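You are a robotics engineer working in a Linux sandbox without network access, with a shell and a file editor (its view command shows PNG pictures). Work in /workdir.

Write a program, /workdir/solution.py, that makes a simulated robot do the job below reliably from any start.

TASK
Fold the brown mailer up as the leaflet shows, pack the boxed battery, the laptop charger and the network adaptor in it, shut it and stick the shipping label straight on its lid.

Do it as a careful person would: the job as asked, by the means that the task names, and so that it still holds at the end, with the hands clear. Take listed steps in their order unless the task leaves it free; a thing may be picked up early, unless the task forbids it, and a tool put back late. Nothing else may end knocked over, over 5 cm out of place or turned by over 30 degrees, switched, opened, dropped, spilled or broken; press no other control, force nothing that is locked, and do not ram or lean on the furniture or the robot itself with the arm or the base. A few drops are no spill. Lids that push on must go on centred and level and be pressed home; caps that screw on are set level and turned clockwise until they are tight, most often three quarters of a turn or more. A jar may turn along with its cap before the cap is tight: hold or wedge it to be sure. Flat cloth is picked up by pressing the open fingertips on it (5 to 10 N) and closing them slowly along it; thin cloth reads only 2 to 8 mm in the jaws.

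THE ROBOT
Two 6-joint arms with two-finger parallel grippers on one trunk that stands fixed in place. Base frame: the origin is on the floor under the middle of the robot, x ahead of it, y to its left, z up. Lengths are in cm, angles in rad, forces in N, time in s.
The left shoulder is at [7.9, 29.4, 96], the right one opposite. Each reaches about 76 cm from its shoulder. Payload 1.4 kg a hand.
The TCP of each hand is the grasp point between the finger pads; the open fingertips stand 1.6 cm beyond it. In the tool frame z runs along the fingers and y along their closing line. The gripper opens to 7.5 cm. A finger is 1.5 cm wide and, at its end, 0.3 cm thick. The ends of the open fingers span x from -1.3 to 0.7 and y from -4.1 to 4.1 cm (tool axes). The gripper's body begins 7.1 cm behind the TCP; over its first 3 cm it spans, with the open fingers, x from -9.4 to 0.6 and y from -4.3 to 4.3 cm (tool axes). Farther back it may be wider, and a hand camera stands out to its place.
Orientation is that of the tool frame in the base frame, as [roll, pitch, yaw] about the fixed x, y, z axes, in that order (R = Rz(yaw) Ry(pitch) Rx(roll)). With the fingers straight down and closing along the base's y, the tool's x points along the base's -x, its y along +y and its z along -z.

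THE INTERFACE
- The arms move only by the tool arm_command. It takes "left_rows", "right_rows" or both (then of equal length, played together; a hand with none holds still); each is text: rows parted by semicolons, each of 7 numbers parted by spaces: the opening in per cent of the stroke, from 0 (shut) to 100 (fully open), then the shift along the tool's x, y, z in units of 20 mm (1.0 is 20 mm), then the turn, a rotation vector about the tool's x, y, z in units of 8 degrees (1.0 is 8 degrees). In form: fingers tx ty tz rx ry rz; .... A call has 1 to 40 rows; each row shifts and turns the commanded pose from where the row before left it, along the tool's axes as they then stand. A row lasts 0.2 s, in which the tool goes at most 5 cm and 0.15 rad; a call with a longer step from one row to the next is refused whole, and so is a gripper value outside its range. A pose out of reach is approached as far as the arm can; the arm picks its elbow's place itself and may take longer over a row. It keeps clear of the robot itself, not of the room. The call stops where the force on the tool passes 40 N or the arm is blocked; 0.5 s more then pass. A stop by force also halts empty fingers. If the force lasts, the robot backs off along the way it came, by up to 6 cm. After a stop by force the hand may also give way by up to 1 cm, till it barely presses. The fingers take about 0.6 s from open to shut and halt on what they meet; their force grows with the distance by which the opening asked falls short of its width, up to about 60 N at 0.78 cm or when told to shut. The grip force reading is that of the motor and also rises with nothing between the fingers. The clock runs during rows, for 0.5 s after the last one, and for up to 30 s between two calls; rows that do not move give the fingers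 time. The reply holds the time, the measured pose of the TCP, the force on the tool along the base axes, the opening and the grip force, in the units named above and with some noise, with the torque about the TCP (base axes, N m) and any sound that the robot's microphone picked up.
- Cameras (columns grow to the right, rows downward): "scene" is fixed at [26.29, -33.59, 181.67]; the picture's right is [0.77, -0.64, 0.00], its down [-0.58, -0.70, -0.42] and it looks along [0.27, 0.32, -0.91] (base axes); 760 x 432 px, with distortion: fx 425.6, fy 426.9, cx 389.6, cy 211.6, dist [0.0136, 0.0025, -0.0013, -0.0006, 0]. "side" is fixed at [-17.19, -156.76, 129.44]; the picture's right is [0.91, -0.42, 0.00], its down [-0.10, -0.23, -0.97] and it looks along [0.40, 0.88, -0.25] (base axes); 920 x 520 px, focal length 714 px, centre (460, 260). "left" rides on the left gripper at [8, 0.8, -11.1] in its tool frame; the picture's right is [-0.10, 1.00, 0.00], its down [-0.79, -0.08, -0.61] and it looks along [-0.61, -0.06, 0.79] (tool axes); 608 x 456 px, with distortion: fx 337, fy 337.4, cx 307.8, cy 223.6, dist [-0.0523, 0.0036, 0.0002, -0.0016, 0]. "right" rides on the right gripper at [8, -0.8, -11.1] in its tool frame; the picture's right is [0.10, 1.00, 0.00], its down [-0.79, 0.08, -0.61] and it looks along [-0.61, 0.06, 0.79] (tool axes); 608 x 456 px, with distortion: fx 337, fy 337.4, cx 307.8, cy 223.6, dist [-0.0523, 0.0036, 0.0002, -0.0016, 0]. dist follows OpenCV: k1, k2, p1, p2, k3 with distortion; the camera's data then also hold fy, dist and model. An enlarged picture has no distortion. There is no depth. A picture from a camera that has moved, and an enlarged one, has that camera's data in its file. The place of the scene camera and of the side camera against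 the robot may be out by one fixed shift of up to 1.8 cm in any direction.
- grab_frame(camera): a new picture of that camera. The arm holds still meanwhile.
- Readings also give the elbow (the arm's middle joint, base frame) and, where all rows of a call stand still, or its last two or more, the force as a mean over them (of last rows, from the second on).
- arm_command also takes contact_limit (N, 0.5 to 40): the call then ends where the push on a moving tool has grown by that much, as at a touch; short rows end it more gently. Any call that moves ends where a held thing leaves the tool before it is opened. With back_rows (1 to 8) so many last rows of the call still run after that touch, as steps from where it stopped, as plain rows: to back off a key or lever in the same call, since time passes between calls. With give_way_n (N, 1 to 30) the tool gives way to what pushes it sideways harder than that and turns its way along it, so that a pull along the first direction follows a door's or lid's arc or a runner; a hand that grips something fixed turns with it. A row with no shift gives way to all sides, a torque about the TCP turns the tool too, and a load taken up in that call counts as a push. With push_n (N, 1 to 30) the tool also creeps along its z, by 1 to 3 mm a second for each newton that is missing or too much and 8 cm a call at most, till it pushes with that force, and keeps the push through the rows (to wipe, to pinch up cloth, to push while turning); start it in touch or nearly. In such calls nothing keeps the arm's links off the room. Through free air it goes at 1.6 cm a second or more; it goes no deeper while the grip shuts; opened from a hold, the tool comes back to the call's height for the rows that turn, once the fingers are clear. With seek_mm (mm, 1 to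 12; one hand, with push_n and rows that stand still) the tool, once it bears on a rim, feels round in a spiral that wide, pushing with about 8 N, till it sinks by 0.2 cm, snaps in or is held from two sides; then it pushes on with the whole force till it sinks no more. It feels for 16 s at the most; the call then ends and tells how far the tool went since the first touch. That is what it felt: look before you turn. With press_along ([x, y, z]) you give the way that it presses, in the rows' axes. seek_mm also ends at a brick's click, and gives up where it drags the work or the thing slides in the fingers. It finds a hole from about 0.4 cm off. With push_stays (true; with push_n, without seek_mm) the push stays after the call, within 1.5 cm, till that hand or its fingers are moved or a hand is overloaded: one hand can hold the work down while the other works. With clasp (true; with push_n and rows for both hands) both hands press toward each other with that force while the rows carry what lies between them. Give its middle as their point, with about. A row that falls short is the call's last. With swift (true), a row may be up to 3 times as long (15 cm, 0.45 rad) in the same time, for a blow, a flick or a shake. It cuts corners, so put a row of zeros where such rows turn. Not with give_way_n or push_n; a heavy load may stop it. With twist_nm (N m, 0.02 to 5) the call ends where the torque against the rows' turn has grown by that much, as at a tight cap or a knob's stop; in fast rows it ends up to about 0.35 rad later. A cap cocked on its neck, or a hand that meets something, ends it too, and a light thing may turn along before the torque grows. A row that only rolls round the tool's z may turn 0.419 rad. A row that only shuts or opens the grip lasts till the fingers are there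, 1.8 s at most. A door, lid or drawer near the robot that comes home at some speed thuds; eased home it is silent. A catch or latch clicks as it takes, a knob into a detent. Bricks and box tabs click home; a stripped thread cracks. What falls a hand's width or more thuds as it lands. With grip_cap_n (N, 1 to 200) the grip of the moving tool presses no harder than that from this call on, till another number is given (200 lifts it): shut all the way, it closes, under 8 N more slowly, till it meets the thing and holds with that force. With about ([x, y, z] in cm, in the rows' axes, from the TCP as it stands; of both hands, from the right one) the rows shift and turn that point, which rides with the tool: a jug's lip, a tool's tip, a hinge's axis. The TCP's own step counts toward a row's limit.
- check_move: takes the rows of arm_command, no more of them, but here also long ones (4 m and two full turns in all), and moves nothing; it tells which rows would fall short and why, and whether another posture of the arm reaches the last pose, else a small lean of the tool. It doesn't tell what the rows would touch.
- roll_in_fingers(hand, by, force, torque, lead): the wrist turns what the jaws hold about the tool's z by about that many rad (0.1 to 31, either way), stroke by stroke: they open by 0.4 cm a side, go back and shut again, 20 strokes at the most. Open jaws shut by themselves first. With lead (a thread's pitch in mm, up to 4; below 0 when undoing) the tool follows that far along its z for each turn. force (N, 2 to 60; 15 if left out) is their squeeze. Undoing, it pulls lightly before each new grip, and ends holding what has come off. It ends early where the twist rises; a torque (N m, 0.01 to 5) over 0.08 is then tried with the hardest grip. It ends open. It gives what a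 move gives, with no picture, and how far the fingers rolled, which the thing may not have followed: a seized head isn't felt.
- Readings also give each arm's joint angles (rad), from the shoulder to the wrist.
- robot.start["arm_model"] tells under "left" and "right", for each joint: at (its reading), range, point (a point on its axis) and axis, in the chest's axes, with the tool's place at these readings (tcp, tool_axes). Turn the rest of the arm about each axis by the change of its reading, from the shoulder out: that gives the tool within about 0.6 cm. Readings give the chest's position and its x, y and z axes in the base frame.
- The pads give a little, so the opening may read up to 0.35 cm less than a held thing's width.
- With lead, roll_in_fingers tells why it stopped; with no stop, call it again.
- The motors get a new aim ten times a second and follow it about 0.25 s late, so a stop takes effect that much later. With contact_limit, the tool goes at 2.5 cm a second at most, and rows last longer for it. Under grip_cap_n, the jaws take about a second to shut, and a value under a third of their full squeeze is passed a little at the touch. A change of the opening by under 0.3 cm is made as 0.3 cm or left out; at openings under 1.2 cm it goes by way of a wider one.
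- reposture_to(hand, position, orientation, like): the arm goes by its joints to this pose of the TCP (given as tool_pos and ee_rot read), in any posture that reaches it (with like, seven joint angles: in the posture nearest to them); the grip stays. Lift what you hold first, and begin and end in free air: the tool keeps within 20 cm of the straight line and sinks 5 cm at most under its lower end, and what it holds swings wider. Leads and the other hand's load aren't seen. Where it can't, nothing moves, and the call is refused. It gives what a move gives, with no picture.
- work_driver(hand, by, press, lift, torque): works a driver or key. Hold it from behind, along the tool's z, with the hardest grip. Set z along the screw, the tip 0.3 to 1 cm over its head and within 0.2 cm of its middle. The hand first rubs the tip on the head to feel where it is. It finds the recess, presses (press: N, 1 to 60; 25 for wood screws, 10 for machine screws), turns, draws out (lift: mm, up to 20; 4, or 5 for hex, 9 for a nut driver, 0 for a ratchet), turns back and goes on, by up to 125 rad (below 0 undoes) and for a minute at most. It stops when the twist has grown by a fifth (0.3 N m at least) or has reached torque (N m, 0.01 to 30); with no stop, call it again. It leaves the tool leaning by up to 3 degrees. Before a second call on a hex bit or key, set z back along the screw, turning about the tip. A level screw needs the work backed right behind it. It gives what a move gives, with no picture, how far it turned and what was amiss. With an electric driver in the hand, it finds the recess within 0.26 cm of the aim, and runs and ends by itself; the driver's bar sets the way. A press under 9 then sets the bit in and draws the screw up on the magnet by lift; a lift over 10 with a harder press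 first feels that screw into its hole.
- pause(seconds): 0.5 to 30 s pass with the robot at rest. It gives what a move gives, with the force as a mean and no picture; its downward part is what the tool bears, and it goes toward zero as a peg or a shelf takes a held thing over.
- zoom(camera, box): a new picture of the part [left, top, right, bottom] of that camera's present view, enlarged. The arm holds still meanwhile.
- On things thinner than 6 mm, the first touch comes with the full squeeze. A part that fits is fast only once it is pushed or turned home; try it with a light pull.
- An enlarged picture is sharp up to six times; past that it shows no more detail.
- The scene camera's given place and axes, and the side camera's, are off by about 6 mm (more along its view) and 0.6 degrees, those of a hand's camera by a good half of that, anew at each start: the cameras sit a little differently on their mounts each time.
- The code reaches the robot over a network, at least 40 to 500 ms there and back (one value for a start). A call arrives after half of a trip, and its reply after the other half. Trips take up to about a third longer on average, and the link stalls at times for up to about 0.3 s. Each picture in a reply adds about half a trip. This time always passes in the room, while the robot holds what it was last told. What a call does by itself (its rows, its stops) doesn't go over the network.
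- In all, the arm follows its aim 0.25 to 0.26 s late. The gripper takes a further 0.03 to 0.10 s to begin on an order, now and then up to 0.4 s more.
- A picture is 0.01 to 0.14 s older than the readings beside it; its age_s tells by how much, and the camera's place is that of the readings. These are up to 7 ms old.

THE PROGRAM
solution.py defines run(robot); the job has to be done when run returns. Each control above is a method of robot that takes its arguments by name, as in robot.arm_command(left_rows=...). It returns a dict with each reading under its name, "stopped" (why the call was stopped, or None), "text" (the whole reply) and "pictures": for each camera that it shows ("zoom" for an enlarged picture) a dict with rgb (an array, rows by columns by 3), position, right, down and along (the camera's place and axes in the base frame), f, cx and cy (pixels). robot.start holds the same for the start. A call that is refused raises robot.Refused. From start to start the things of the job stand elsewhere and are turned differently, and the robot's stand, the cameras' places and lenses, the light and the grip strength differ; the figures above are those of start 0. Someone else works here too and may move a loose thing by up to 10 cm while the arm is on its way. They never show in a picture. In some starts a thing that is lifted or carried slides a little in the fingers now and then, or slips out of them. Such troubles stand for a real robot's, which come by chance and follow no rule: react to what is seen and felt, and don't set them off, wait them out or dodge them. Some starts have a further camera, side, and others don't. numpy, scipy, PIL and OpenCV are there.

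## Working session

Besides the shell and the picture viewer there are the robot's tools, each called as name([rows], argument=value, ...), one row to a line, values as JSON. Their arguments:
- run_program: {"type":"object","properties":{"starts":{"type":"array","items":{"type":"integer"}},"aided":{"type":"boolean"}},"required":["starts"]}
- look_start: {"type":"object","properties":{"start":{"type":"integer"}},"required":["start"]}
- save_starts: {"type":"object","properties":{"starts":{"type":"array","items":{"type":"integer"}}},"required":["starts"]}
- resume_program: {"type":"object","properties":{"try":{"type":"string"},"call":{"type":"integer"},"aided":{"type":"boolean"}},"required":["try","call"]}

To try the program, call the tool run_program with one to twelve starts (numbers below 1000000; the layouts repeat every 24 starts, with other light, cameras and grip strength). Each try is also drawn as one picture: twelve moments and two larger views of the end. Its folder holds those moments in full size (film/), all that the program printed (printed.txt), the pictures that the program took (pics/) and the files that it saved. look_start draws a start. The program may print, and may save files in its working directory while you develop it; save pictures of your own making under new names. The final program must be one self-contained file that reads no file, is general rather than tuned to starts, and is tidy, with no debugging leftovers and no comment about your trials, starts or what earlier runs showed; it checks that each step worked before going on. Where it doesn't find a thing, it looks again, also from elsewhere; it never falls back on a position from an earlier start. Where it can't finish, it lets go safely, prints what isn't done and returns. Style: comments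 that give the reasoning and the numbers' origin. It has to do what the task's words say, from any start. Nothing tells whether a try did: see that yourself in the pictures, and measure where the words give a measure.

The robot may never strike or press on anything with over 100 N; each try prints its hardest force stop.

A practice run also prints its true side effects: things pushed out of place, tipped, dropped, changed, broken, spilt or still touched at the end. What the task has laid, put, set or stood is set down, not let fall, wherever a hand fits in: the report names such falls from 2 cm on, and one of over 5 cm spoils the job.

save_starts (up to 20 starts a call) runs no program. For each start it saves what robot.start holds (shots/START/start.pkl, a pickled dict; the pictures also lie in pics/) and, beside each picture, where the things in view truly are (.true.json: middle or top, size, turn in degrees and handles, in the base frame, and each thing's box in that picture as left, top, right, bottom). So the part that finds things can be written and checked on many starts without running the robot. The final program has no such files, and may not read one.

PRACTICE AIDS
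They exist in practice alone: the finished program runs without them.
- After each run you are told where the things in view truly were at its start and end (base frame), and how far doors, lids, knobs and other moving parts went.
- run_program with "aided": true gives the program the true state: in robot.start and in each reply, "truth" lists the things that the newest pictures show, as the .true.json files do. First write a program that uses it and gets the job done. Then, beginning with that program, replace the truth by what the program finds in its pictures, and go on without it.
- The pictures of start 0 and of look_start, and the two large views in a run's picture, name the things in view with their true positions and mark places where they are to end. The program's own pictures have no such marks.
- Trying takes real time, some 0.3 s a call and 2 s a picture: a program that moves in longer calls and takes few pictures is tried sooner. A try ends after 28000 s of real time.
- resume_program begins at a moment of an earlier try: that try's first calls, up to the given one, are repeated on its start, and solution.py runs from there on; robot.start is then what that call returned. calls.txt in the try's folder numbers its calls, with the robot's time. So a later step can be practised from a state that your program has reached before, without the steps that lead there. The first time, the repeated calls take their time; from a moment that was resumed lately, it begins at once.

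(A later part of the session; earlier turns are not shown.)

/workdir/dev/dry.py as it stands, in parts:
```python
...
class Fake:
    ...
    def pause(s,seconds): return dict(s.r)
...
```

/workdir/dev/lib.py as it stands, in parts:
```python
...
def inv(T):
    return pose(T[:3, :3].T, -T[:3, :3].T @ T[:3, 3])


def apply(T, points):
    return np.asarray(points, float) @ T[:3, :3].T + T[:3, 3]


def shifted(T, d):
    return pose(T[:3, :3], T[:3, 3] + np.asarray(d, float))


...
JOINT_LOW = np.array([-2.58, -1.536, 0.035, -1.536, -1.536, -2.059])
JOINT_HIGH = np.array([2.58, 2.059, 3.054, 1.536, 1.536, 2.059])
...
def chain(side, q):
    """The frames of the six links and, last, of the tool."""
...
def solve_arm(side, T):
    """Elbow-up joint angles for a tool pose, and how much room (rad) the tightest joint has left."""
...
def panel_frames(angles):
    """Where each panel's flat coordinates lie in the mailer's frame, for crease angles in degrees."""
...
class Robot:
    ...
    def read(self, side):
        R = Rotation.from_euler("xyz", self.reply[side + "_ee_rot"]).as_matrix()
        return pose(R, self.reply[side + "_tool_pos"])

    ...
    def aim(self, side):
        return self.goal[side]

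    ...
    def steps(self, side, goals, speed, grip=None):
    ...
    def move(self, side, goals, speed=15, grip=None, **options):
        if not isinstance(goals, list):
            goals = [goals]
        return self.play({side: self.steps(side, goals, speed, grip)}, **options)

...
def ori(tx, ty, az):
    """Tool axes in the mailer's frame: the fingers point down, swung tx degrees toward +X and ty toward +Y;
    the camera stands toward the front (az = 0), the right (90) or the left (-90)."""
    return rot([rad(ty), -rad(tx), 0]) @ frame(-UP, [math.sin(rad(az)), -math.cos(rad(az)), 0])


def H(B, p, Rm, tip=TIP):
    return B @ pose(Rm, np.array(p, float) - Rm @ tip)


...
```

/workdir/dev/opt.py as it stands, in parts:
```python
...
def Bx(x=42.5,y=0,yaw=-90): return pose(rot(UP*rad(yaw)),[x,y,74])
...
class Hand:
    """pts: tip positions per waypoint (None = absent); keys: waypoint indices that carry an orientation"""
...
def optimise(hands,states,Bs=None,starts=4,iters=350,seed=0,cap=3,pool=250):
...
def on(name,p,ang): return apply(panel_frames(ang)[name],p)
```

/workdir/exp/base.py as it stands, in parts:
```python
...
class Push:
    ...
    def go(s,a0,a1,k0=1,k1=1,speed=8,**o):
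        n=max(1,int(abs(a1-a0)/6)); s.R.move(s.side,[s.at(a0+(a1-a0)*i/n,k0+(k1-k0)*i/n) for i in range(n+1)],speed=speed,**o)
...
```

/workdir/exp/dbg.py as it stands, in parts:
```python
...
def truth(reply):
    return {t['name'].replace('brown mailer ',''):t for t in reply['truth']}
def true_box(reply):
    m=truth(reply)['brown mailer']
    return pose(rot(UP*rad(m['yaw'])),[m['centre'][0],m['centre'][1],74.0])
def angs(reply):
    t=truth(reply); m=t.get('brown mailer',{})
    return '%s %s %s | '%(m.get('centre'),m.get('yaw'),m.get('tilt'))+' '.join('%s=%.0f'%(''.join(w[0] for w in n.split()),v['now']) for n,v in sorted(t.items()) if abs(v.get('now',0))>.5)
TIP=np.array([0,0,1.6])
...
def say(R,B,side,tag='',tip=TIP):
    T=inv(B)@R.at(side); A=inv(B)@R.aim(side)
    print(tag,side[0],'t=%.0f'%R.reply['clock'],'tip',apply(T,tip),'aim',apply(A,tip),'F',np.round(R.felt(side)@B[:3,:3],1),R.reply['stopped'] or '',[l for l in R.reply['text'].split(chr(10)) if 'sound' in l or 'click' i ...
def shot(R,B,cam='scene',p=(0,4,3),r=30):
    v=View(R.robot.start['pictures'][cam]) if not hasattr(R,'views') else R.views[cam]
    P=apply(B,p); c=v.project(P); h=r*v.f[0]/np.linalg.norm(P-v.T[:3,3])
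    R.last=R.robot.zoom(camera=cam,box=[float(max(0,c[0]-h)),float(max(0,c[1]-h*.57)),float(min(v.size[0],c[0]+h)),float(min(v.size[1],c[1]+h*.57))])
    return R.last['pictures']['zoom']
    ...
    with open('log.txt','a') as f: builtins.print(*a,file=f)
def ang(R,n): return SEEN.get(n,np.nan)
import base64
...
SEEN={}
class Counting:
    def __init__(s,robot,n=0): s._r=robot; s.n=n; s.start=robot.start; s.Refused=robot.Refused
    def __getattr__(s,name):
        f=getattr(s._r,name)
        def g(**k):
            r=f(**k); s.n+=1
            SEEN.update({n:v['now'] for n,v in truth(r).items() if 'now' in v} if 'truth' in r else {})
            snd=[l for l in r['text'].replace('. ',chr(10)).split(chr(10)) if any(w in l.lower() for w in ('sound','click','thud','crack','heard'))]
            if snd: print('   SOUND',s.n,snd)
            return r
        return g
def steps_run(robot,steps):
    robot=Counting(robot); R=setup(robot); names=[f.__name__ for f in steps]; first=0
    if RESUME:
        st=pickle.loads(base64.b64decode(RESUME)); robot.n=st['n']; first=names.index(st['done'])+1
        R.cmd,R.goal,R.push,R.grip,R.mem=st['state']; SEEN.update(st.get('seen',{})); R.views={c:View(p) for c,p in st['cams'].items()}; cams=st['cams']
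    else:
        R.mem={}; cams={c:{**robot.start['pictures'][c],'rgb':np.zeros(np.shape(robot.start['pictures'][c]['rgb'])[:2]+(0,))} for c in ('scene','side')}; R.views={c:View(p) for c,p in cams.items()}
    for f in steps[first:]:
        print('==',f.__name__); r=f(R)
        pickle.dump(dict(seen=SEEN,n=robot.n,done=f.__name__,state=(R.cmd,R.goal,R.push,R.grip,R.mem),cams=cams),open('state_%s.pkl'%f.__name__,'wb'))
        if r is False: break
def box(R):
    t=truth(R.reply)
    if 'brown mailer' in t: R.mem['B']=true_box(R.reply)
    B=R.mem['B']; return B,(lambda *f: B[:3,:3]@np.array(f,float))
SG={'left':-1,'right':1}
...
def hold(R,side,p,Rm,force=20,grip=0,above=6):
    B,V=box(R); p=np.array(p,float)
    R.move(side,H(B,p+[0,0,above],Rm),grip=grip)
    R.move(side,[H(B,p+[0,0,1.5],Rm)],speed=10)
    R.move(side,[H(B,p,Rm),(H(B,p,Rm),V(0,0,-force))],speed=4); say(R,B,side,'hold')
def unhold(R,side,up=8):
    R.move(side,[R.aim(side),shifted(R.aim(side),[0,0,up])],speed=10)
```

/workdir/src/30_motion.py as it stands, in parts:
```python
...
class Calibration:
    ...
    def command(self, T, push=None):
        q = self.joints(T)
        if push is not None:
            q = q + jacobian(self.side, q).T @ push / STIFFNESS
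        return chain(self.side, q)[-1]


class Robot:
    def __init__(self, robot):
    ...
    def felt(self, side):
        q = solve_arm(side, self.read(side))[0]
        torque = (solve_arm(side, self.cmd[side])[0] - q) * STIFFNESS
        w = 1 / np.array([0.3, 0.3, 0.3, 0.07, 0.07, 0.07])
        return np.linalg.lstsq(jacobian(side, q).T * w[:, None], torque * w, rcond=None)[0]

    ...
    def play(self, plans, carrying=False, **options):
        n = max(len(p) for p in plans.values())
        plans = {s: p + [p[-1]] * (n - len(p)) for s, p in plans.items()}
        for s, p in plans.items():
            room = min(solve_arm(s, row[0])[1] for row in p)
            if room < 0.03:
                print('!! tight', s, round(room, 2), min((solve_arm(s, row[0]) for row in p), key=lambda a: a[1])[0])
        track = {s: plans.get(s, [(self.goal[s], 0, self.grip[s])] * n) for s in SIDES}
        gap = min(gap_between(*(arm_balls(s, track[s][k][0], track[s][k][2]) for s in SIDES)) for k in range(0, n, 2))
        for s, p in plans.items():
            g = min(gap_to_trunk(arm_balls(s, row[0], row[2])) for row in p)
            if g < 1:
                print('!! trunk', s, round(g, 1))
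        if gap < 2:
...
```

resume_program(try="030_start4", call=32, aided=true)

```text
start 4: the program crashed; ended at 69 s after 0 calls; force stops 0; side effects: sp box is still touched; picture: runs/041_start4/film.png
truly, at the start (base frame, cm): brown mailer middle [45.3, 2.2, 74.1], turned -81.0 degrees; boxed battery middle [56.8, 41.1, 74.8], turned -91.0 degrees; brown mailer inside top [45.7, 2.2, 74.3], turned -81.0 degrees; laptop charger middle [33.1, 35.3, 75.1], turned 85.0 degrees; network adaptor middle [58.2, -16.3, 74.8], turned 33.0 degrees; shipping label middle [58.4, -30.0, 81.5], turned -102.0 degrees; brown mailer left front ear middle [35.1, 12.9, 74.1], turned to -0.0 degrees (shut 90.0, open 0.0); brown mailer left inner wall middle [42.0, 23.8, 74.1], turned to 0.0 degrees (shut 90.0, open 0.0); brown mailer left wall top middle [42.6, 19.9, 74.1], turned to 0.0 degrees (shut 90.0, open 0.0); brown mailer left outer wall middle [43.2, 16.0, 74.1], turned to -0.0 degrees (shut 90.0, open 0.0); brown mailer left back ear middle [51.7, 15.4, 74.1], turned to 0.0 degrees (shut 90.0, open 0.0); brown mailer front wall middle [36.8, 0.9, 74.1], turned to -0.0 degrees (shut 90.0, open 0.0); brown mailer left lid wing middle [60.1, 16.4, 74.1], turned to 0.0 degrees (shut 90.0, open 0.0); brown mailer back wall middle [53.7, 3.4, 74.1], turned to -0.0 degrees (shut 90.0, open 0.0); brown mailer right inner wall middle [48.5, -19.5, 74.1], turned to 0.0 degrees (shut 90.0, open 0.0); brown mailer right front ear middle [38.8, -11.1, 74.1], turned to -0.0 degrees (shut 90.0, open 0.0)
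truly, at the end (base frame, cm): brown mailer middle [42.1, 1.4, 74.1], turned -89.0 degrees; boxed battery middle [56.8, 41.1, 74.8], turned -91.0 degrees; brown mailer inside top [42.5, 1.4, 74.3], turned -89.0 degrees; laptop charger middle [33.1, 35.3, 75.1], turned 85.0 degrees; network adaptor middle [58.2, -16.3, 74.8], turned 33.0 degrees; shipping label middle [58.4, -30.0, 81.5], turned -102.0 degrees; brown mailer back wall middle [50.6, 1.6, 74.9], turned to 12.1 degrees (shut 90.0, open 0.0); brown mailer front wall middle [36.4, 1.3, 77.7], turned to 76.9 degrees (shut 90.0, open 0.0); brown mailer right back ear middle [50.7, -10.6, 74.9], turned to 0.1 degrees (shut 90.0, open 0.0); brown mailer left front ear middle [36.0, 13.4, 77.5], turned to -5.6 degrees (shut 90.0, open 0.0); brown mailer right outer wall middle [42.4, -12.6, 74.2], turned to 0.0 degrees (shut 90.0, open 0.0); brown mailer right front ear middle [36.5, -10.9, 77.5], turned to -5.6 degrees (shut 90.0, open 0.0); brown mailer lid middle [58.8, 1.7, 76.7], turned to -0.0 degrees (shut 90.0, open 0.0); brown mailer left back ear middle [50.2, 13.7, 74.9], turned to 0.0 degrees (shut 90.0, open 0.0); brown mailer right wall top middle [42.5, -16.6, 74.2], turned to -0.0 degrees (shut 90.0, open 0.0); brown mailer right lid wing middle [58.9, -10.1, 76.6], turned to 0.1 degrees (shut 90.0, open 0.0)
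truly, parts that move: brown mailer left front ear turns from 90 (shut) to 0 (open) degrees: -0 at the start, -5.6 to -0 on the way, -5.6 at the end; brown mailer left inner wall turns from 90 (shut) to 0 (open) degrees: 0 at the start, 0 to 0 on the way, 0 at the end; brown mailer left wall top turns from 90 (shut) to 0 (open) degrees: 0 at the start, 0 to 0 on the way, 0 at the end; brown mailer left outer wall turns from 90 (shut) to 0 (open) degrees: -0 at the start, -0 to -0 on the way, -0 at the end; brown mailer left back ear turns from 90 (shut) to 0 (open) degrees: 0 at the start, 0 to 0 on the way, 0 at the end; brown mailer front wall turns from 90 (shut) to 0 (open) degrees: -0 at the start, -0 to 76.9 on the way, 76.9 at the end; brown mailer left lid wing turns from 90 (shut) to 0 (open) degrees: 0 at the start, 0 to 0 on the way, 0 at the end; brown mailer back wall turns from 90 (shut) to 0 (open) degrees: -0 at the start, -0 to 12.1 on the way, 12.1 at the end
  r = _umath_linalg.det(a, signature=signature)
Traceback (most recent call last):
  File "solution.py", line 730, in run
    def run(robot): steps_run(robot,[over,hyst])
                    ~~~~~~~~~^^^^^^^^^^^^^^^^^^^
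  File "solution.py", line 557, in steps_run
    print('==',f.__name__); r=f(R)
                              ~^^^
  File "solution.py", line 728, in hyst
    for a in (58,90,40,90,15,90,110,130,130): to(a)
                                              ~~^^^
  File "solution.py", line 723, in to
    R.move('left',[cur,top,T]); P.go(s,a,0,min(1.3,abs(a-a0)/45));
    ~~~~~~^^^^^^^^^^^^^^^^^^^^
  File "solution.py", line 436, in move
    return self.play({side: self.steps(side, goals, speed, grip)}, **options)
                            ~~~~~~~~~~^^^^^^^^^^^^^^^^^^^^^^^^^^
  File "solution.py", line 373, in steps
    np.linalg.norm(rotvec(A[:3, :3].T @ B[:3, :3])) / min(0.12, 0.03 + speed * 0.01), 1)
                   ~~~~~~^^^^^^^^^^^^^^^^^^^^^^^^^
  File "solution.py", line 30, in rotvec
    return Rotation.from_matrix(R).as_rotvec()
           ~~~~~~~~~~~~~~~~~~~~^^^
  File "scipy/spatial/transform/_rotation.pyx", line 1159, in scipy.spatial.transform._rotation.Rotation.from_matrix
numpy.linalg.LinAlgError: SVD did not converge
```

```bash
cd /workdir; cat $(dev/last)/log.txt | grep -v 'trunk\|hands' | cut -c1-230
```

```text
== hyst
```

```bash
cd /workdir; python3 - <<'E'
s=open('exp/dbg.py').read()
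s=s.replace("    for f in steps[first:]:","    SEEN.update({n:v['now'] for n,v in truth(robot.start).items() if 'now' in v and (n not in SEEN)} if 'truth' in robot.start else {})\n    for f in steps[first:]:").replace("SEEN.get(n,np.nan)","SEEN.get(n,77.7)")
open('exp/dbg.py','w').write(s)
E
sed -i 's#python3 dev/dry.py 4 ${POSE:-42.1 1.4 -89}#python3 dev/dry.py 4 ${POSE:-42.1 1.4 -89} 2>\&1 | grep -v trunk | grep "!!\\|Error\\|, in [a-z]" | uniq -c | tail -12#' dev/b; POSE="42.1 1.4 -89" dev/b 30:over
```

```text
resume 030_start4 call 32
```

resume_program(try="030_start4", call=32, aided=true)

```text
start 4: the program ran to its end; ended at 235 s after 41 calls; force stops 0; side effects: sp box is still touched; picture: runs/042_start4/film.png
truly, at the start (base frame, cm): brown mailer middle [45.3, 2.2, 74.1], turned -81.0 degrees; boxed battery middle [56.8, 41.1, 74.8], turned -91.0 degrees; brown mailer inside top [45.7, 2.2, 74.3], turned -81.0 degrees; laptop charger middle [33.1, 35.3, 75.1], turned 85.0 degrees; network adaptor middle [58.2, -16.3, 74.8], turned 33.0 degrees; shipping label middle [58.4, -30.0, 81.5], turned -102.0 degrees; brown mailer left front ear middle [35.1, 12.9, 74.1], turned to -0.0 degrees (shut 90.0, open 0.0); brown mailer left inner wall middle [42.0, 23.8, 74.1], turned to 0.0 degrees (shut 90.0, open 0.0); brown mailer left wall top middle [42.6, 19.9, 74.1], turned to 0.0 degrees (shut 90.0, open 0.0); brown mailer left outer wall middle [43.2, 16.0, 74.1], turned to -0.0 degrees (shut 90.0, open 0.0); brown mailer left back ear middle [51.7, 15.4, 74.1], turned to 0.0 degrees (shut 90.0, open 0.0); brown mailer front wall middle [36.8, 0.9, 74.1], turned to -0.0 degrees (shut 90.0, open 0.0); brown mailer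 left lid wing middle [60.1, 16.4, 74.1], turned to 0.0 degrees (shut 90.0, open 0.0); brown mailer back wall middle [53.7, 3.4, 74.1], turned to -0.0 degrees (shut 90.0, open 0.0); brown mailer right inner wall middle [48.5, -19.5, 74.1], turned to 0.0 degrees (shut 90.0, open 0.0); brown mailer right front ear middle [38.8, -11.1, 74.1], turned to -0.0 degrees (shut 90.0, open 0.0)
truly, at the end (base frame, cm): brown mailer middle [42.1, 1.4, 74.1], turned -89.0 degrees; boxed battery middle [56.8, 41.1, 74.8], turned -91.0 degrees; brown mailer inside top [42.5, 1.4, 74.3], turned -89.0 degrees; laptop charger middle [33.1, 35.3, 75.1], turned 85.0 degrees; network adaptor middle [58.2, -16.3, 74.8], turned 33.0 degrees; shipping label middle [58.4, -30.0, 81.5], turned -102.0 degrees; brown mailer back wall middle [50.6, 1.5, 74.9], turned to 12.1 degrees (shut 90.0, open 0.0); brown mailer front wall middle [34.3, 1.2, 76.2], turned to 34.5 degrees (shut 90.0, open 0.0); brown mailer left front ear middle [34.1, 13.4, 76.0], turned to -3.0 degrees (shut 90.0, open 0.0); brown mailer right back ear middle [50.7, -10.6, 74.9], turned to 0.0 degrees (shut 90.0, open 0.0); brown mailer right outer wall middle [42.4, -12.6, 74.2], turned to 0.1 degrees (shut 90.0, open 0.0); brown mailer lid middle [58.8, 1.7, 76.7], turned to -0.1 degrees (shut 90.0, open 0.0); brown mailer left outer wall middle [41.9, 15.4, 74.1], turned to -0.0 degrees (shut 90.0, open 0.0); brown mailer right front ear middle [34.5, -10.9, 76.0], turned to -3.0 degrees (shut 90.0, open 0.0); brown mailer left back ear middle [50.2, 13.7, 74.9], turned to 0.0 degrees (shut 90.0, open 0.0); brown mailer right wall top middle [42.5, -16.6, 74.2], turned to -0.0 degrees (shut 90.0, open 0.0)
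truly, parts that move: brown mailer left front ear turns from 90 (shut) to 0 (open) degrees: -0 at the start, -5.6 to -0 on the way, -3 at the end; brown mailer left inner wall turns from 90 (shut) to 0 (open) degrees: 0 at the start, 0 to 0 on the way, 0 at the end; brown mailer left wall top turns from 90 (shut) to 0 (open) degrees: 0 at the start, 0 to 0 on the way, 0 at the end; brown mailer left outer wall turns from 90 (shut) to 0 (open) degrees: -0 at the start, -0 to -0 on the way, -0 at the end; brown mailer left back ear turns from 90 (shut) to 0 (open) degrees: 0 at the start, 0 to 0 on the way, 0 at the end; brown mailer front wall turns from 90 (shut) to 0 (open) degrees: -0 at the start, -0 to 93.1 on the way, 34.5 at the end; brown mailer left lid wing turns from 90 (shut) to 0 (open) degrees: 0 at the start, 0 to 0 on the way, 0 at the end; brown mailer back wall turns from 90 (shut) to 0 (open) degrees: -0 at the start, -0 to 12.1 on the way, 12.1 at the end
```

```bash
cd /workdir; cat $(dev/last)/log.txt | grep -v 'trunk\|hands' | cut -c1-230
```

```text
== hyst
from 76.9 apex 59.1 F 0.4 rest 59.9 later 59.9 [42.1, 1.4, 74.1] -89.0 0 | bw=12 fw=60 lfe=-6 rfe=-6
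from 59.9 apex 93.1 F 5.0 rest 76.9 later 76.9 [42.1, 1.4, 74.1] -89.0 0 | bw=12 fw=77 lfe=-6 rfe=-6
from 76.9 apex 40.1 F 1.0 rest 59.9 later 59.9 [42.1, 1.4, 74.1] -89.0 0 | bw=12 fw=60 lfe=-5 rfe=-5
from 59.9 apex 92.6 F 4.4 rest 76.9 later 76.9 [42.1, 1.4, 74.1] -89.0 0 | bw=12 fw=77 lfe=-5 rfe=-5
from 76.9 apex 18.8 F 4.0 rest 44.3 later 44.3 [42.1, 1.4, 74.1] -89.0 0 | bw=12 fw=44 lfe=-3 rfe=-3
from 44.3 apex 38.7 F 1.9 rest 37.7 later 37.7 [42.1, 1.4, 74.1] -89.0 0 | bw=12 fw=38 lfe=-3 rfe=-3
from 37.7 apex 38.7 F 2.1 rest 38.7 later 38.7 [42.1, 1.4, 74.1] -89.0 0 | bw=12 fw=39 lfe=-3 rfe=-3
from 38.7 apex 34.4 F 2.6 rest 34.4 later 34.4 [42.1, 1.4, 74.1] -89.0 0 | bw=12 fw=34 lfe=-3 rfe=-3
from 34.4 apex 34.4 F 2.6 rest 34.4 later 34.4 [42.1, 1.4, 74.1] -89.0 0 | bw=12 fw=34 lfe=-3 rfe=-3
from 34.4 apex 34.5 F 1.5 rest 34.5 later 34.5 [42.1, 1.4, 74.1] -89.0 0 | bw=12 fw=34 lfe=-3 rfe=-3
```

```bash
cd /workdir; cat > /tmp/a.py <<'E'
from opt import *
W=[(100,15,'flap',-8.2,24.5),(108,12,'lid',-7.5,20),(118,6,'lid',-6,15),(128,0,'back',-4,11.2),(153,0,'back',-4,11.2)]
sts=[{'front':25,'back':a,'lid':l,'left back ear':-30*(a>140),'right back ear':-30*(a>140)} for a,l,*_ in W]
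pts=[on(n,(x,y,-.5),s) for (a,l,n,x,y),s in zip(W,sts)]
for Bs in ([Bx(40),Bx(43.5)],):
  optimise([Hand('left',pts,keys=(0,2,4),zone=1.5,lo=(0,-40,-120),hi=(75,40,70)),Hand('right',[(20.5,0,.3)]*5,op=100,skip=('right inner','right outer','right top'),lo=(-41,-1,89),hi=(-39,1,91))],sts,Bs,starts=3)
E
dev/py /tmp/a.py
```

```text
2.6  l [[37, -12, -14], [33, -15, -16], [32, -16, -17]] r [[-41, 1, 91]] r:right wing@3=2.8 l:left wing@3=2.8 r:table@0=2.8 l:room@0=2.8
2.6  l [[37, -14, 23], [22, -13, 24], [21, -14, 24]] r [[-41, 1, 91]] r:table@0=2.8 r:right wing@3=2.8 l:room@0=2.9 l:flap@2=3.1
2.6  l [[26, -7, -4], [24, -9, -31], [17, -9, -32]] r [[-41, 1, 91]] r:table@0=2.8 l:flap@0=2.8 r:right wing@3=2.8 l:left wing@3=3.1
```

```bash
cd /workdir; cat > /tmp/a.py <<'E'
from opt import *
A=(40,90,125,153)
sts=[{'front':a,'back':85,'lid':5,'left front ear':-30*(a>140),'right front ear':-30*(a>140)} for a in A]
for X,hp in ((2,(11.5,2.5,.3)),(3,(16,0,.3)),(0,(8,3,.3))):
  pts=[on('front',(X,-10.9,-.5),s) for s in sts]
  optimise([Hand('left',pts,keys=(0,3),zone=1.5,lo=(-10,-20,-120),hi=(60,50,70)),Hand('right',[hp]*4,skip=('right inner','right outer','right top','bottom'),lo=(-50,-30,-70),hi=(0,40,160))],sts,[Bx(40),Bx(43.5)],starts=2)
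E
dev/py /tmp/a.py
```

```text
-0.3  l [[0, 27, 44], [0, 42, 45]] r [[-44, 31, -35]] l:front@0=0.1 l:trunk@0=0.4 r:right front ear@3=1.2 r:table@0=1.9
-0.5  l [[4, 33, -120], [7, 38, -118]] r [[-50, 0, 117]] l:front@0=0.0 r:right front ear@3=0.1 r:right wing@0=0.9 r:table@0=1.3
0.6  l [[12, -9, -85], [10, 50, -108]] r [[-36, 25, 25]] l:front@1=1.0 r:right wing@0=2.4 r:table@0=2.5 r:right front ear@1=3.3
0.2  l [[-2, 43, -103], [0, 43, -103]] r [[-50, 2, 0]] l:front@0=0.3 l:trunk@0=0.4 r:table@0=2.5 l:right front ear@0=3.1
-1.4  l [[15, 21, -13], [14, 44, -13]] r [[-43, 17, -64]] r:right front ear@3=-0.5 r:right back ear@0=-0.5 r:table@0=-0.5 l:front@0=-0.2
-1.4  l [[16, 29, -44], [30, 30, -61]] r [[-42, 14, -66]] r:right back ear@0=-0.6 r:table@0=-0.6 r:right front ear@3=-0.5 l:front@0=-0.5
```

```bash
cd /workdir; cat > exp/e.py <<'E'
def back(R):
    B,V=box(R)
    unhold(R,'right',3); hold(R,'right',[7,0.5,.3],ori(-35,8,80),20,above=3); B,V=box(R)
    P=Push(R,'left',B,'back','flap',(-8.7,24.5,-.9),{12:(42,34,15),60:(62,22,15),100:(55,5,15)},28,tip=np.array([.3,0,-1.2]))
    T=P.at(9,0)[0]
    R.move('left',[H(B,[-16,-5,14],ori(30,30,0)),shifted(T,V(-6,-2,7)),shifted(T,V(-5,0,0))])
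    R.move('left',[T],speed=4)
    P.go(9,30,0,1,10); P.go(30,70,1,1,12); say(R,B,'left',70,P.tip)
    P.go(70,35,1,0,15)
    R.move('right',[R.aim('right'),shifted(R.aim('right'),V(3,0,3))])
    B,V=box(R); hold(R,'right',[20.5,0,.3],ori(-40,0,90),25,100,above=3); B,V=box(R); P.B=B
    P.go(35,90,0,1,15); P.go(90,105,speed=15); say(R,B,'left',105,P.tip)
    def at(a,l,n,x,y,key,Mo):
        F=panel_frames({'back':a,'lid':l})[n]; return H(B,apply(F,(x,y,-.5)),ori(*key)),B[:3,:3]@F[:3,2]*Mo/(y-4.9)
    for w in ((104,15,'flap',-6.5,23.5,(42,-8,15),30),(112,12,'lid',-6,19.5,(37,-12,15),30),(120,6,'lid',-5,15,(33,-12,15),32),(128,0,'back',-3,11.2,(28,-12,15),34),(140,0,'back',-3,11.2,(28,-8,15),50),(151,0,'back',-3,11.2,(28,-4,15),85)):
        R.move('left',[at(*w)],speed=8); say(R,B,'left',w[0])
    R.move('left',[at(135,0,'back',-3,11.2,(28,-8,15),20),at(112,0,'lid',-5,15,(33,-12,15),10),at(95,0,'flap',-6.5,23.5,(42,-8,15),3),at(80,0,'flap',-8,23.5,(55,0,15),0)],speed=12); say(R,B,'left','back')
    R.move('left',[shifted(R.aim('left'),V(-10,0,0)),H(B,[-16,-10,16],ori(30,30,-30))]); say(R,B,'left','end')
def over(R):
    B,V=box(R); X=4
    P=Push(R,'left',B,'front','front',(X,-4.9-6,-.5),{0:(16,35,-90),90:(22,40,-90)},24)
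    R.move('left',[H(B,(X-3,-14,10),P.ori(0)),H(B,(X,-14,1.5),P.ori(0)),P.at(15,0)[0]])
    P.go(15,90,0,1); say(R,B,'left',90); P.go(90,135,1,1.3); say(R,B,'left',135); P.go(135,152,1.3,3.5); say(R,B,'left','apex')
    P.go(152,75,2,0,15); say(R,B,'left','back')
    R.move('left',[H(B,[X,-10,11],P.ori(90))]); unhold(R,'right',6); say(R,B,'left','end'); shot(R,B,'scene',(0,0,3),25)
def run(robot): steps_run(robot,[front,back,over])
E
POSE="42.1 1.4 -89" dev/b 29:front
```

```text
resume 029_start4 call 27
```

resume_program(try="029_start4", call=27, aided=true)

```text
start 4: the program ran to its end; ended at 122 s after 31 calls; force stops 0; side effects: none; picture: runs/043_start4/film.png
truly, at the start (base frame, cm): brown mailer middle [45.3, 2.2, 74.1], turned -81.0 degrees; boxed battery middle [56.8, 41.1, 74.8], turned -91.0 degrees; brown mailer inside top [45.7, 2.2, 74.3], turned -81.0 degrees; laptop charger middle [33.1, 35.3, 75.1], turned 85.0 degrees; network adaptor middle [58.2, -16.3, 74.8], turned 33.0 degrees; shipping label middle [58.4, -30.0, 81.5], turned -102.0 degrees; brown mailer left front ear middle [35.1, 12.9, 74.1], turned to -0.0 degrees (shut 90.0, open 0.0); brown mailer left inner wall middle [42.0, 23.8, 74.1], turned to 0.0 degrees (shut 90.0, open 0.0); brown mailer left wall top middle [42.6, 19.9, 74.1], turned to 0.0 degrees (shut 90.0, open 0.0); brown mailer left outer wall middle [43.2, 16.0, 74.1], turned to -0.0 degrees (shut 90.0, open 0.0); brown mailer left back ear middle [51.7, 15.4, 74.1], turned to 0.0 degrees (shut 90.0, open 0.0); brown mailer front wall middle [36.8, 0.9, 74.1], turned to -0.0 degrees (shut 90.0, open 0.0); brown mailer left lid wing middle [60.1, 16.4, 74.1], turned to 0.0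 degrees (shut 90.0, open 0.0); brown mailer back wall middle [53.7, 3.4, 74.1], turned to -0.0 degrees (shut 90.0, open 0.0); brown mailer right inner wall middle [48.5, -19.5, 74.1], turned to 0.0 degrees (shut 90.0, open 0.0); brown mailer right front ear middle [38.8, -11.1, 74.1], turned to -0.0 degrees (shut 90.0, open 0.0)
truly, at the end (base frame, cm): brown mailer middle [42.0, 1.2, 74.1], turned -90.0 degrees; boxed battery middle [56.8, 41.1, 74.8], turned -91.0 degrees; brown mailer inside top [42.4, 1.2, 74.3], turned -90.0 degrees; laptop charger middle [33.1, 35.3, 75.1], turned 85.0 degrees; network adaptor middle [58.2, -16.3, 74.8], turned 33.0 degrees; shipping label middle [58.4, -30.0, 81.5], turned -102.0 degrees; brown mailer right inner wall middle [42.2, -20.7, 74.2], turned to 0.3 degrees (shut 90.0, open 0.0); brown mailer right wall top middle [42.2, -16.8, 74.2], turned to -0.3 degrees (shut 90.0, open 0.0); brown mailer right outer wall middle [42.1, -12.8, 74.2], turned to 0.0 degrees (shut 90.0, open 0.0); brown mailer right back ear middle [48.0, -10.9, 77.5], turned to -7.0 degrees (shut 90.0, open 0.0); brown mailer left lid wing middle [49.2, 13.1, 85.8], turned to 0.0 degrees (shut 90.0, open 0.0); brown mailer right front ear middle [34.7, -11.0, 76.6], turned to -0.0 degrees (shut 90.0, open 0.0); brown mailer right lid wing middle [49.4, -10.6, 85.8], turned to 0.1 degrees (shut 90.0, open 0.0); brown mailer left back ear middle [47.8, 13.4, 77.5], turned to -7.0 degrees (shut 90.0, open 0.0); brown mailer left inner wall middle [41.9, 23.1, 74.2], turned to -0.0 degrees (shut 90.0, open 0.0); brown mailer left wall top middle [41.9, 19.2, 74.2], turned to 0.0 degrees (shut 90.0, open 0.0)
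truly, parts that move: brown mailer left front ear turns from 90 (shut) to 0 (open) degrees: -0 at the start, -0 to -0 on the way, 0 at the end; brown mailer left inner wall turns from 90 (shut) to 0 (open) degrees: 0 at the start, 0 to 0 on the way, -0 at the end; brown mailer left wall top turns from 90 (shut) to 0 (open) degrees: 0 at the start, 0 to 0 on the way, 0 at the end; brown mailer left outer wall turns from 90 (shut) to 0 (open) degrees: -0 at the start, -0 to 0.5 on the way, 0 at the end; brown mailer left back ear turns from 90 (shut) to 0 (open) degrees: 0 at the start, -17 to 0 on the way, -7 at the end; brown mailer front wall turns from 90 (shut) to 0 (open) degrees: -0 at the start, -0 to 44.4 on the way, 44.2 at the end; brown mailer left lid wing turns from 90 (shut) to 0 (open) degrees: 0 at the start, 0 to 0 on the way, 0 at the end; brown mailer back wall turns from 90 (shut) to 0 (open) degrees: -0 at the start, -0 to 145.6 on the way, 145.6 at the end
```

```bash
cd /workdir; cat > dev/log <<'E'
#!/bin/bash
cd /workdir; cat $(dev/last)/log.txt | grep -v 'trunk' | sed 's/  */ /g; s/\[ /[/g; s/ \]/]/g' | cut -c1-${1:-220}
E
chmod +x dev/log; dev/log
```

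```text
== back
hold r t=67 tip [7.28 -0.04 0.1] aim [7. 0.5 0.3] F [-0.8 0.5 -20.6] | [42.1, 1.4, 74.1] -89.0 0 | bw=13 fw=44
70 l t=80 tip [-9.05 12.63 17.59] aim [-8.7 12.45 18.26] F [0.4 -1.7 1.3] | [42.1, 1.4, 74.1] -89.0 0 | bw=61 fw=44 l=9
hold r t=89 tip [20.93 -0.31 0.14] aim [20.5 -0. 0.3] F [-0.8 0.2 -25.3] | [42.0, 1.2, 74.2] -90.0 0 | l=2
105 l t=93 tip [-8.81 0.75 19.02] aim [-8.7 0.7 19.32] F [0.3 -1. -0.1] | [42.0, 1.2, 74.2] -90.0 0 | l=8 rbe=-2
104 l t=95 tip [-6.6 -2.04 17.3] aim [-6.5 -1.91 17.36] F [0.4 -1.1 -0.8] | [42.0, 1.2, 74.2] -90.0 0 | l=8 rbe=-2
112 l t=96 tip [-6.12 -1.84 13.32] aim [-6. -1.5 13.25] F [0.4 -1.2 -1.5] | [42.0, 1.2, 74.2] -90.0 0 | l=7 rbe=-1
120 l t=97 tip [-5.31 -0.91 8.9] aim [-5. 0.01 9.03] F [0.5 -1.2 -1.8] | [42.0, 1.2, 74.2] -90.0 0 | bw=124 l=5 rbe=-1
128 l t=98 tip [-3.9 -0.93 5.95] aim [-3. 1.42 5.42] F [2.6 -1.2 -5.6] | [42.0, 1.2, 74.1] -90.0 0 | bw=137 fw=44 lbe=-2 l=4 rbe=-2
140 l t=100 tip [-3.94 -1.42 5.33] aim [-3. 0.4 4.58] F [3.5 -3.1 -10.] | [42.0, 1.2, 74.1] -90.0 0 | bw=141 fw=44 lbe=-7 l=8 rbe=-7
151 l t=101 tip [-4.05 -2.08 4.56] aim [-3. -0.37 3.64] F [4.4 -5.3 -17.1] | [42.0, 1.2, 74.1] -90.0 0 | bw=146 fw=44 lbe=-17 l=14 rbe=-17
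back l t=104 tip [-7.85 8.64 18.6] aim [-8. 8.62 18.38] F [0.1 0.6 -0.2] | [42.0, 1.2, 74.2] -90.0 0 | lbe=-7 l=1 rbe=-7
!! short ['left hand out of reach, approached as far as the arm can: row 4 (row 4: joint 4 at its end (1 is at the shoulder); short by 1.3 cm and 0.0 rad)']
end l t=106 tip [-16.63 8.49 18.42] aim [-16. -10. 16.] F [11.6 16.3 -19.7] | [42.0, 1.2, 74.2] -90.0 0 | lbe=-7 l=1 rbe=-7
== over
!! short ['left hand out of reach, approached as far as the arm can: row 2 (row 2: joint 4 at its end (1 is at the shoulder); short by 1.9 cm and 0.122 rad)']
90 l t=110 tip [-20.91 7.96 11.35] aim [4. -5.4 6.15] F [100.6 23.6 -133.5] | [42.0, 1.2, 74.2] -90.0 0 | lbe=-7 rbe=-7
135 l t=112 tip [-17.82 5.54 8.82] aim [4. -1.01 4.75] F [103.4 17.3 -128.8] | [42.0, 1.2, 74.2] -90.0 0 | lbe=-7 rbe=-7
apex l t=114 tip [-13.36 2.14 10.69] aim [4. 0.16 3.41] F [120.5 2.3 -133.3] | [42.0, 1.2, 74.2] -90.0 0 | lbe=-7 rbe=-7
back l t=118 tip [-19.46 8.42 14.88] aim [4. -6.94 5.82] F [122.4 21.7 -140.5] | [42.0, 1.2, 74.2] -90.0 0 | lbe=-7 rbe=-7
!! short ['left hand out of reach, approached as far as the arm can: row 2 (row 2: joint 4 at its end (1 is at the shoulder); short by 0.7 cm and 0.0 rad)']
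end l t=122 tip [-21.98 9.23 16.24] aim [4. -10. 11.] F [120.4 19.6 -133.1] | [42.0, 1.2, 74.1] -90.0 0 | lbe=-7 rbe=-7
```

```bash
cd /workdir; python3 - <<'E'
s=open('src/30_motion.py').read()
s=s.replace("        return chain(self.side, q)[-1]\n\n\nclass Robot","        return chain(self.side, np.clip(q, JOINT_LOW + 0.02, JOINT_HIGH - 0.02))[-1]\n\n\nclass Robot")
s=s.replace("room = min(solve_arm(s, row[0])[1] for row in p)\n            if room < 0.03:","room = min(solve_arm(s, row[0])[1] for row in p)\n            if room < 0.06:")
open('src/30_motion.py','w').write(s)
s=open('exp/dbg.py').read()
s=s.replace("""            SEEN.update({n:v['now'] for n,v in truth(r).items() if 'now' in v} if 'truth' in r else {})
""","""            note(r)
""")
s=s.replace("class Counting:","""def note(r):
    if 'truth' not in r: return
    t=truth(r); SEEN.update({n:v['now'] for n,v in t.items() if 'now' in v})
    if 'brown mailer' not in t: return
    Rb=true_box(r)[:3,:3]
    for w,sg in (('front',-1),('back',1)):
        if w+' wall' in t: continue
        for sd,k in SG.items():
            n='%s %s ear'%(sd,w)
            if n in t:
                a=np.array(t[n]['axis'])@Rb*(-k)*sg; SEEN[w+' wall']=np.degrees(np.arctan2(a[2],a[1]*sg)); break
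        else:
            if w=='back' and 'lid' in t:
                p=apply(inv(true_box(r)),t['lid']['pivot']); SEEN['back wall']=np.degrees(np.arctan2(p[2]-.15,p[1]-4.9))
class Counting:""")
s=s.replace("""' '.join('%s=%.0f'%(''.join(w[0] for w in n.split()),v['now']) for n,v in sorted(t.items()) if abs(v.get('now',0))>.5)""","""' '.join('%s%s%.0f'%(''.join(w[0] for w in n.split()),'=' if n in t else '~',v) for n,v in sorted(SEEN.items()) if abs(v)>1.5 and (not SHOW or any(w in n for w in SHOW)))""")
s=s.replace("SEEN={}","SEEN={}; SHOW=[]")
s=s.replace("'%s %s %s | '%(m.get('centre'),m.get('yaw'),m.get('tilt'))","'%s %s %s | '%(' '.join(map(str,m.get('centre',[]))),m.get('yaw'),m.get('tilt'))")
s=s.replace("'tip',apply(T,tip),'aim',apply(A,tip),'F',np.round(R.felt(side)@B[:3,:3],1)","np.round(apply(T,tip),1),'err',np.round(apply(T,tip)-apply(A,tip),1),'F',np.round(R.felt(side)@B[:3,:3],1)")
open('exp/dbg.py','w').write(s)
s=open('exp/e.py').read()
s=s.replace("def at(a,l,n,x,y,key,Mo):","def at(a,l,n,x,y,key,Mo,mu=0):").replace("B[:3,:3]@F[:3,2]*Mo/(y-4.9)","B[:3,:3]@(F[:3,2]-mu*F[:3,1])*Mo/(y-4.9)")
s=s.replace("(37,-12,15),30),(120,6,'lid',-5,15,(33,-12,15),32),(128,0,'back',-3,11.2,(28,-12,15),34),(140,0,'back',-3,11.2,(28,-8,15),50),(151,0,'back',-3,11.2,(28,-4,15),85))","(37,-12,15),30,1),(120,6,'lid',-5,15,(33,-12,15),32,1),(126,0,'back',-3,11.2,(28,-12,15),32,1.2),(140,0,'back',-3,11.2,(28,-8,15),50,.5),(152,0,'back',-3,11.2,(28,-4,15),105))")
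s=s.replace("R.move('left',[shifted(R.aim('left'),V(-10,0,0)),H(B,[-16,-10,16],ori(30,30,-30))])","R.move('left',[shifted(R.aim('left'),V(-10,0,0)),H(B,[-18,-3,16],ori(40,10,0)),H(B,[-12,-10,12],ori(20,20,-60))])")
s=s.replace("R.move('left',[H(B,(X-3,-14,10),P.ori(0)),","R.move('left',[H(B,(X-3,-13,9),ori(16,20,-90)),")
open('exp/e.py','w').write(s)
E
POSE="42.1 1.4 -89" dev/b 29:front
```

```text
resume 029_start4 call 27
```

resume_program(try="029_start4", call=27, aided=true)

```text
start 4: the program ran to its end; ended at 127 s after 31 calls; force stops 0; side effects: none; picture: runs/044_start4/film.png
truly, at the start (base frame, cm): brown mailer middle [45.3, 2.2, 74.1], turned -81.0 degrees; boxed battery middle [56.8, 41.1, 74.8], turned -91.0 degrees; brown mailer inside top [45.7, 2.2, 74.3], turned -81.0 degrees; laptop charger middle [33.1, 35.3, 75.1], turned 85.0 degrees; network adaptor middle [58.2, -16.3, 74.8], turned 33.0 degrees; shipping label middle [58.4, -30.0, 81.5], turned -102.0 degrees; brown mailer left front ear middle [35.1, 12.9, 74.1], turned to -0.0 degrees (shut 90.0, open 0.0); brown mailer left inner wall middle [42.0, 23.8, 74.1], turned to 0.0 degrees (shut 90.0, open 0.0); brown mailer left wall top middle [42.6, 19.9, 74.1], turned to 0.0 degrees (shut 90.0, open 0.0); brown mailer left outer wall middle [43.2, 16.0, 74.1], turned to -0.0 degrees (shut 90.0, open 0.0); brown mailer left back ear middle [51.7, 15.4, 74.1], turned to 0.0 degrees (shut 90.0, open 0.0); brown mailer front wall middle [36.8, 0.9, 74.1], turned to -0.0 degrees (shut 90.0, open 0.0); brown mailer left lid wing middle [60.1, 16.4, 74.1], turned to 0.0 degrees (shut 90.0, open 0.0); brown mailer back wall middle [53.7, 3.4, 74.1],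 turned to -0.0 degrees (shut 90.0, open 0.0); brown mailer right inner wall middle [48.5, -19.5, 74.1], turned to 0.0 degrees (shut 90.0, open 0.0); brown mailer right front ear middle [38.8, -11.1, 74.1], turned to -0.0 degrees (shut 90.0, open 0.0)
truly, at the end (base frame, cm): brown mailer middle [42.0, 1.2, 74.1], turned -90.0 degrees; boxed battery middle [56.8, 41.1, 74.8], turned -91.0 degrees; brown mailer inside top [42.4, 1.2, 74.3], turned -90.0 degrees; laptop charger middle [33.1, 35.3, 75.1], turned 85.0 degrees; network adaptor middle [58.2, -16.3, 74.8], turned 33.0 degrees; shipping label middle [58.4, -30.0, 81.5], turned -102.0 degrees; brown mailer right inner wall middle [42.1, -20.7, 74.2], turned to 0.3 degrees (shut 90.0, open 0.0); brown mailer right wall top middle [42.1, -16.8, 74.2], turned to -0.4 degrees (shut 90.0, open 0.0); brown mailer right outer wall middle [42.1, -12.8, 74.2], turned to 0.0 degrees (shut 90.0, open 0.0); brown mailer front wall middle [36.3, 1.2, 77.7], turned to 77.2 degrees (shut 90.0, open 0.0); brown mailer right front ear middle [36.4, -11.0, 77.5], turned to -1.1 degrees (shut 90.0, open 0.0); brown mailer right back ear middle [48.0, -10.9, 77.5], turned to -1.2 degrees (shut 90.0, open 0.0); brown mailer right lid wing middle [50.2, -10.6, 85.6], turned to 0.1 degrees (shut 90.0, open 0.0); brown mailer left front ear middle [36.2, 13.3, 77.5], turned to -1.1 degrees (shut 90.0, open 0.0); brown mailer back wall middle [47.9, 1.2, 77.7], turned to 74.2 degrees (shut 90.0, open 0.0); brown mailer lid middle [50.1, 1.3, 85.8], turned to 0.7 degrees (shut 90.0, open 0.0)
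truly, parts that move: brown mailer left front ear turns from 90 (shut) to 0 (open) degrees: -0 at the start, -7.1 to -0 on the way, -1.1 at the end; brown mailer left inner wall turns from 90 (shut) to 0 (open) degrees: 0 at the start, 0 to 0 on the way, 0 at the end; brown mailer left wall top turns from 90 (shut) to 0 (open) degrees: 0 at the start, 0 to 0.1 on the way, 0.1 at the end; brown mailer left outer wall turns from 90 (shut) to 0 (open) degrees: -0 at the start, -0 to 0.5 on the way, 0.1 at the end; brown mailer left back ear turns from 90 (shut) to 0 (open) degrees: 0 at the start, -5.4 to 0 on the way, -1.2 at the end; brown mailer front wall turns from 90 (shut) to 0 (open) degrees: -0 at the start, -0 to 141.7 on the way, 77.2 at the end; brown mailer left lid wing turns from 90 (shut) to 0 (open) degrees: 0 at the start, 0 to 0 on the way, 0 at the end; brown mailer back wall turns from 90 (shut) to 0 (open) degrees: -0 at the start, -0 to 139.6 on the way, 74.2 at the end
```

```bash
cd /workdir; dev/log
```

```text
== back
hold r t=67 [7.3 -0. 0.1] err [0.3 -0.5 -0.2] F [-0.8 0.5 -20.6] | 42.1 1.4 74.1 -89.0 0 | bw=13 fw=44
70 l t=80 [-9. 12.7 17.5] err [-0.3 0.2 -0.8] F [0.5 -1.3 1.6] | 42.1 1.4 74.1 -89.0 0 | bw=61 fw=44 l=9
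hold r t=89 [20.9 -0.3 0.1] err [0.4 -0.3 -0.2] F [-0.8 0.1 -25.2] | 42.0 1.2 74.2 -90.0 0 | bw~31 fw~44 l=2
105 l t=93 [-8.8 0.8 19.1] err [-0.1 0.1 -0.2] F [0.1 -1.2 -0.1] | 42.0 1.2 74.2 -90.0 0 | bw~99 fw~44 l=8
104 l t=94 [-6.6 -2.1 17.3] err [-0.1 -0.2 -0.] F [0.6 -1. -0.9] | 42.0 1.2 74.2 -90.0 0 | bw~109 fw~44 l=8
112 l t=96 [-6.4 -1.1 12.5] err [-0.4 0.4 -0.7] F [0.5 -0.9 -1.5] | 42.0 1.2 74.2 -90.0 0 | bw~115 fw~44 l=6
120 l t=97 [-5.7 0.4 7.9] err [-0.7 0.4 -1.1] F [0.7 -1.3 -2.2] | 42.0 1.2 74.2 -90.0 0 | bw=122 fw~44 l=4
126 l t=98 [-4.2 3. 3.3] err [-1.2 1.4 -2.3] F [0.7 -2.1 -3.] | 42.0 1.2 74.2 -90.0 0 | bw=129 fw~44 l=2
140 l t=99 [-4.2 2.7 2.8] err [-1.2 2.3 -1.8] F [0.9 -4.7 -4.3] | 42.0 1.2 74.1 -90.0 0 | bw=136 fw=44 l=2
152 l t=101 [-4.5 2.1 2.4] err [-1.5 2.5 -1.2] F [2. -10.1 -12.] | 42.0 1.2 74.1 -90.0 0 | bw=140 fw=44 lbe=-5 l=2 rbe=-6
back l t=105 [-8. 8.7 18.5] err [0. 0.1 0.2] F [0.4 0.4 -0.2] | 42.0 1.2 74.2 -90.0 0 | bw~80 fw~44
end l t=109 [-12. -10. 12.] err [0. 0. 0.] F [-0.1 0.2 -0.1] | 42.0 1.2 74.2 -90.0 0 | bw~74 fw=44
== over
90 l t=115 [4.1 -5.3 6.3] err [0.1 0.1 0.1] F [-0.2 3.8 0.] | 42.0 1.2 74.5 -90.0 1 | bw=74 fw=88 riw=2 row=-4
135 l t=117 [3.7 -1. 4.8] err [-0.3 0. 0.] F [0.4 4.1 -4.4] | 42.0 1.2 74.1 -90.0 0 | bw=74 fw=133
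apex l t=119 [3.6 -0.4 3.9] err [-0.4 -0.6 0.5] F [2.7 12.9 -19.3] | 42.0 1.2 74.1 -90.0 0 | bw=74 fw=142 lfe=-7 rfe=-7
back l t=122 [4.1 -6.9 5.9] err [0.1 0. 0.1] F [-0.2 0. 0.] | 42.0 1.2 74.2 -90.0 0 | bw=74 fw=77
end l t=127 [4.1 -9.9 10.9] err [0.1 0.1 -0.1] F [-0.5 -1.1 1.3] | 42.0 1.2 74.1 -90.0 0 | bw=74 fw=77
```

```bash
cd /workdir; python3 - <<'E'
s=open('exp/e.py').read()
a=s.index("    P.go(15,90,0,1)"); b=s.index("    R.move('left',[H(B,[X,-10,11]")
s=s[:a]+"""    a=15
    for t in (0,3,10,30,30):
        P.go(a,90,0,1,15); P.go(90,133,1,1.3,15); P.go(133,140,1.3,2.3)
        if t: R.reply=R.robot.pause(seconds=t)
        say(R,B,'left','apex %d'%t); P.go(140,65,1.5,0,15); say(R,B,'left','back'); a=65
"""+s[b:]
open('exp/e.py','w').write(s)
E
POSE="42 1.2 -90" dev/b 44:back
```

```text
resume 044_start4 call 50
```

resume_program(try="044_start4", call=50, aided=true)

```text
start 4: the program ran to its end; ended at 236 s after 28 calls; force stops 0; side effects: none; picture: runs/045_start4/film.png
truly, at the start (base frame, cm): brown mailer middle [45.3, 2.2, 74.1], turned -81.0 degrees; boxed battery middle [56.8, 41.1, 74.8], turned -91.0 degrees; brown mailer inside top [45.7, 2.2, 74.3], turned -81.0 degrees; laptop charger middle [33.1, 35.3, 75.1], turned 85.0 degrees; network adaptor middle [58.2, -16.3, 74.8], turned 33.0 degrees; shipping label middle [58.4, -30.0, 81.5], turned -102.0 degrees; brown mailer left front ear middle [35.1, 12.9, 74.1], turned to -0.0 degrees (shut 90.0, open 0.0); brown mailer left inner wall middle [42.0, 23.8, 74.1], turned to 0.0 degrees (shut 90.0, open 0.0); brown mailer left wall top middle [42.6, 19.9, 74.1], turned to 0.0 degrees (shut 90.0, open 0.0); brown mailer left outer wall middle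 [43.2, 16.0, 74.1], turned to -0.0 degrees (shut 90.0, open 0.0); brown mailer left back ear middle [51.7, 15.4, 74.1], turned to 0.0 degrees (shut 90.0, open 0.0); brown mailer front wall middle [36.8, 0.9, 74.1], turned to -0.0 degrees (shut 90.0, open 0.0); brown mailer left lid wing middle [60.1, 16.4, 74.1], turned to 0.0 degrees (shut 90.0, open 0.0); brown mailer back wall middle [53.7, 3.4, 74.1], turned to -0.0 degrees (shut 90.0, open 0.0); brown mailer right inner wall middle [48.5, -19.5, 74.1], turned to 0.0 degrees (shut 90.0, open 0.0); brown mailer right front ear middle [38.8, -11.1, 74.1], turned to -0.0 degrees (shut 90.0, open 0.0)
truly, at the end (base frame, cm): brown mailer middle [42.0, 1.2, 74.1], turned -90.0 degrees; boxed battery middle [56.8, 41.1, 74.8], turned -91.0 degrees; brown mailer inside top [42.4, 1.2, 74.3], turned -90.0 degrees; laptop charger middle [33.1, 35.3, 75.1], turned 85.0 degrees; network adaptor middle [58.2, -16.3, 74.8], turned 33.0 degrees; shipping label middle [58.4, -30.0, 81.5], turned -102.0 degrees; brown mailer right inner wall middle [42.1, -20.7, 74.2], turned to 0.3 degrees (shut 90.0, open 0.0); brown mailer right wall top middle [42.1, -16.8, 74.2], turned to -0.3 degrees (shut 90.0, open 0.0); brown mailer right outer wall middle [42.1, -12.8, 74.2], turned to 0.0 degrees (shut 90.0, open 0.0); brown mailer front wall middle [36.7, 1.2, 77.8], turned to 83.3 degrees (shut 90.0, open 0.0); brown mailer right front ear middle [36.7, -11.0, 77.6], turned to -1.2 degrees (shut 90.0, open 0.0); brown mailer right back ear middle [48.0, -10.9, 77.5], turned to -1.2 degrees (shut 90.0, open 0.0); brown mailer right lid wing middle [50.2, -10.6, 85.6], turned to 0.1 degrees (shut 90.0, open 0.0); brown mailer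 left front ear middle [36.6, 13.3, 77.6], turned to -1.2 degrees (shut 90.0, open 0.0); brown mailer back wall middle [47.9, 1.2, 77.7], turned to 74.1 degrees (shut 90.0, open 0.0); brown mailer lid middle [50.2, 1.3, 85.8], turned to 0.7 degrees (shut 90.0, open 0.0)
truly, parts that move: brown mailer left front ear turns from 90 (shut) to 0 (open) degrees: -0 at the start, -7 to -0 on the way, -1.2 at the end; brown mailer left inner wall turns from 90 (shut) to 0 (open) degrees: 0 at the start, 0 to 0 on the way, 0 at the end; brown mailer left wall top turns from 90 (shut) to 0 (open) degrees: 0 at the start, 0 to 0.1 on the way, 0.1 at the end; brown mailer left outer wall turns from 90 (shut) to 0 (open) degrees: -0 at the start, -0 to 0.5 on the way, 0.1 at the end; brown mailer left back ear turns from 90 (shut) to 0 (open) degrees: 0 at the start, -5.4 to 0 on the way, -1.2 at the end; brown mailer front wall turns from 90 (shut) to 0 (open) degrees: -0 at the start, -0 to 139.9 on the way, 83.3 at the end; brown mailer left lid wing turns from 90 (shut) to 0 (open) degrees: 0 at the start, 0 to 0 on the way, 0 at the end; brown mailer back wall turns from 90 (shut) to 0 (open) degrees: -0 at the start, -0 to 139.6 on the way, 74.1 at the end
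```

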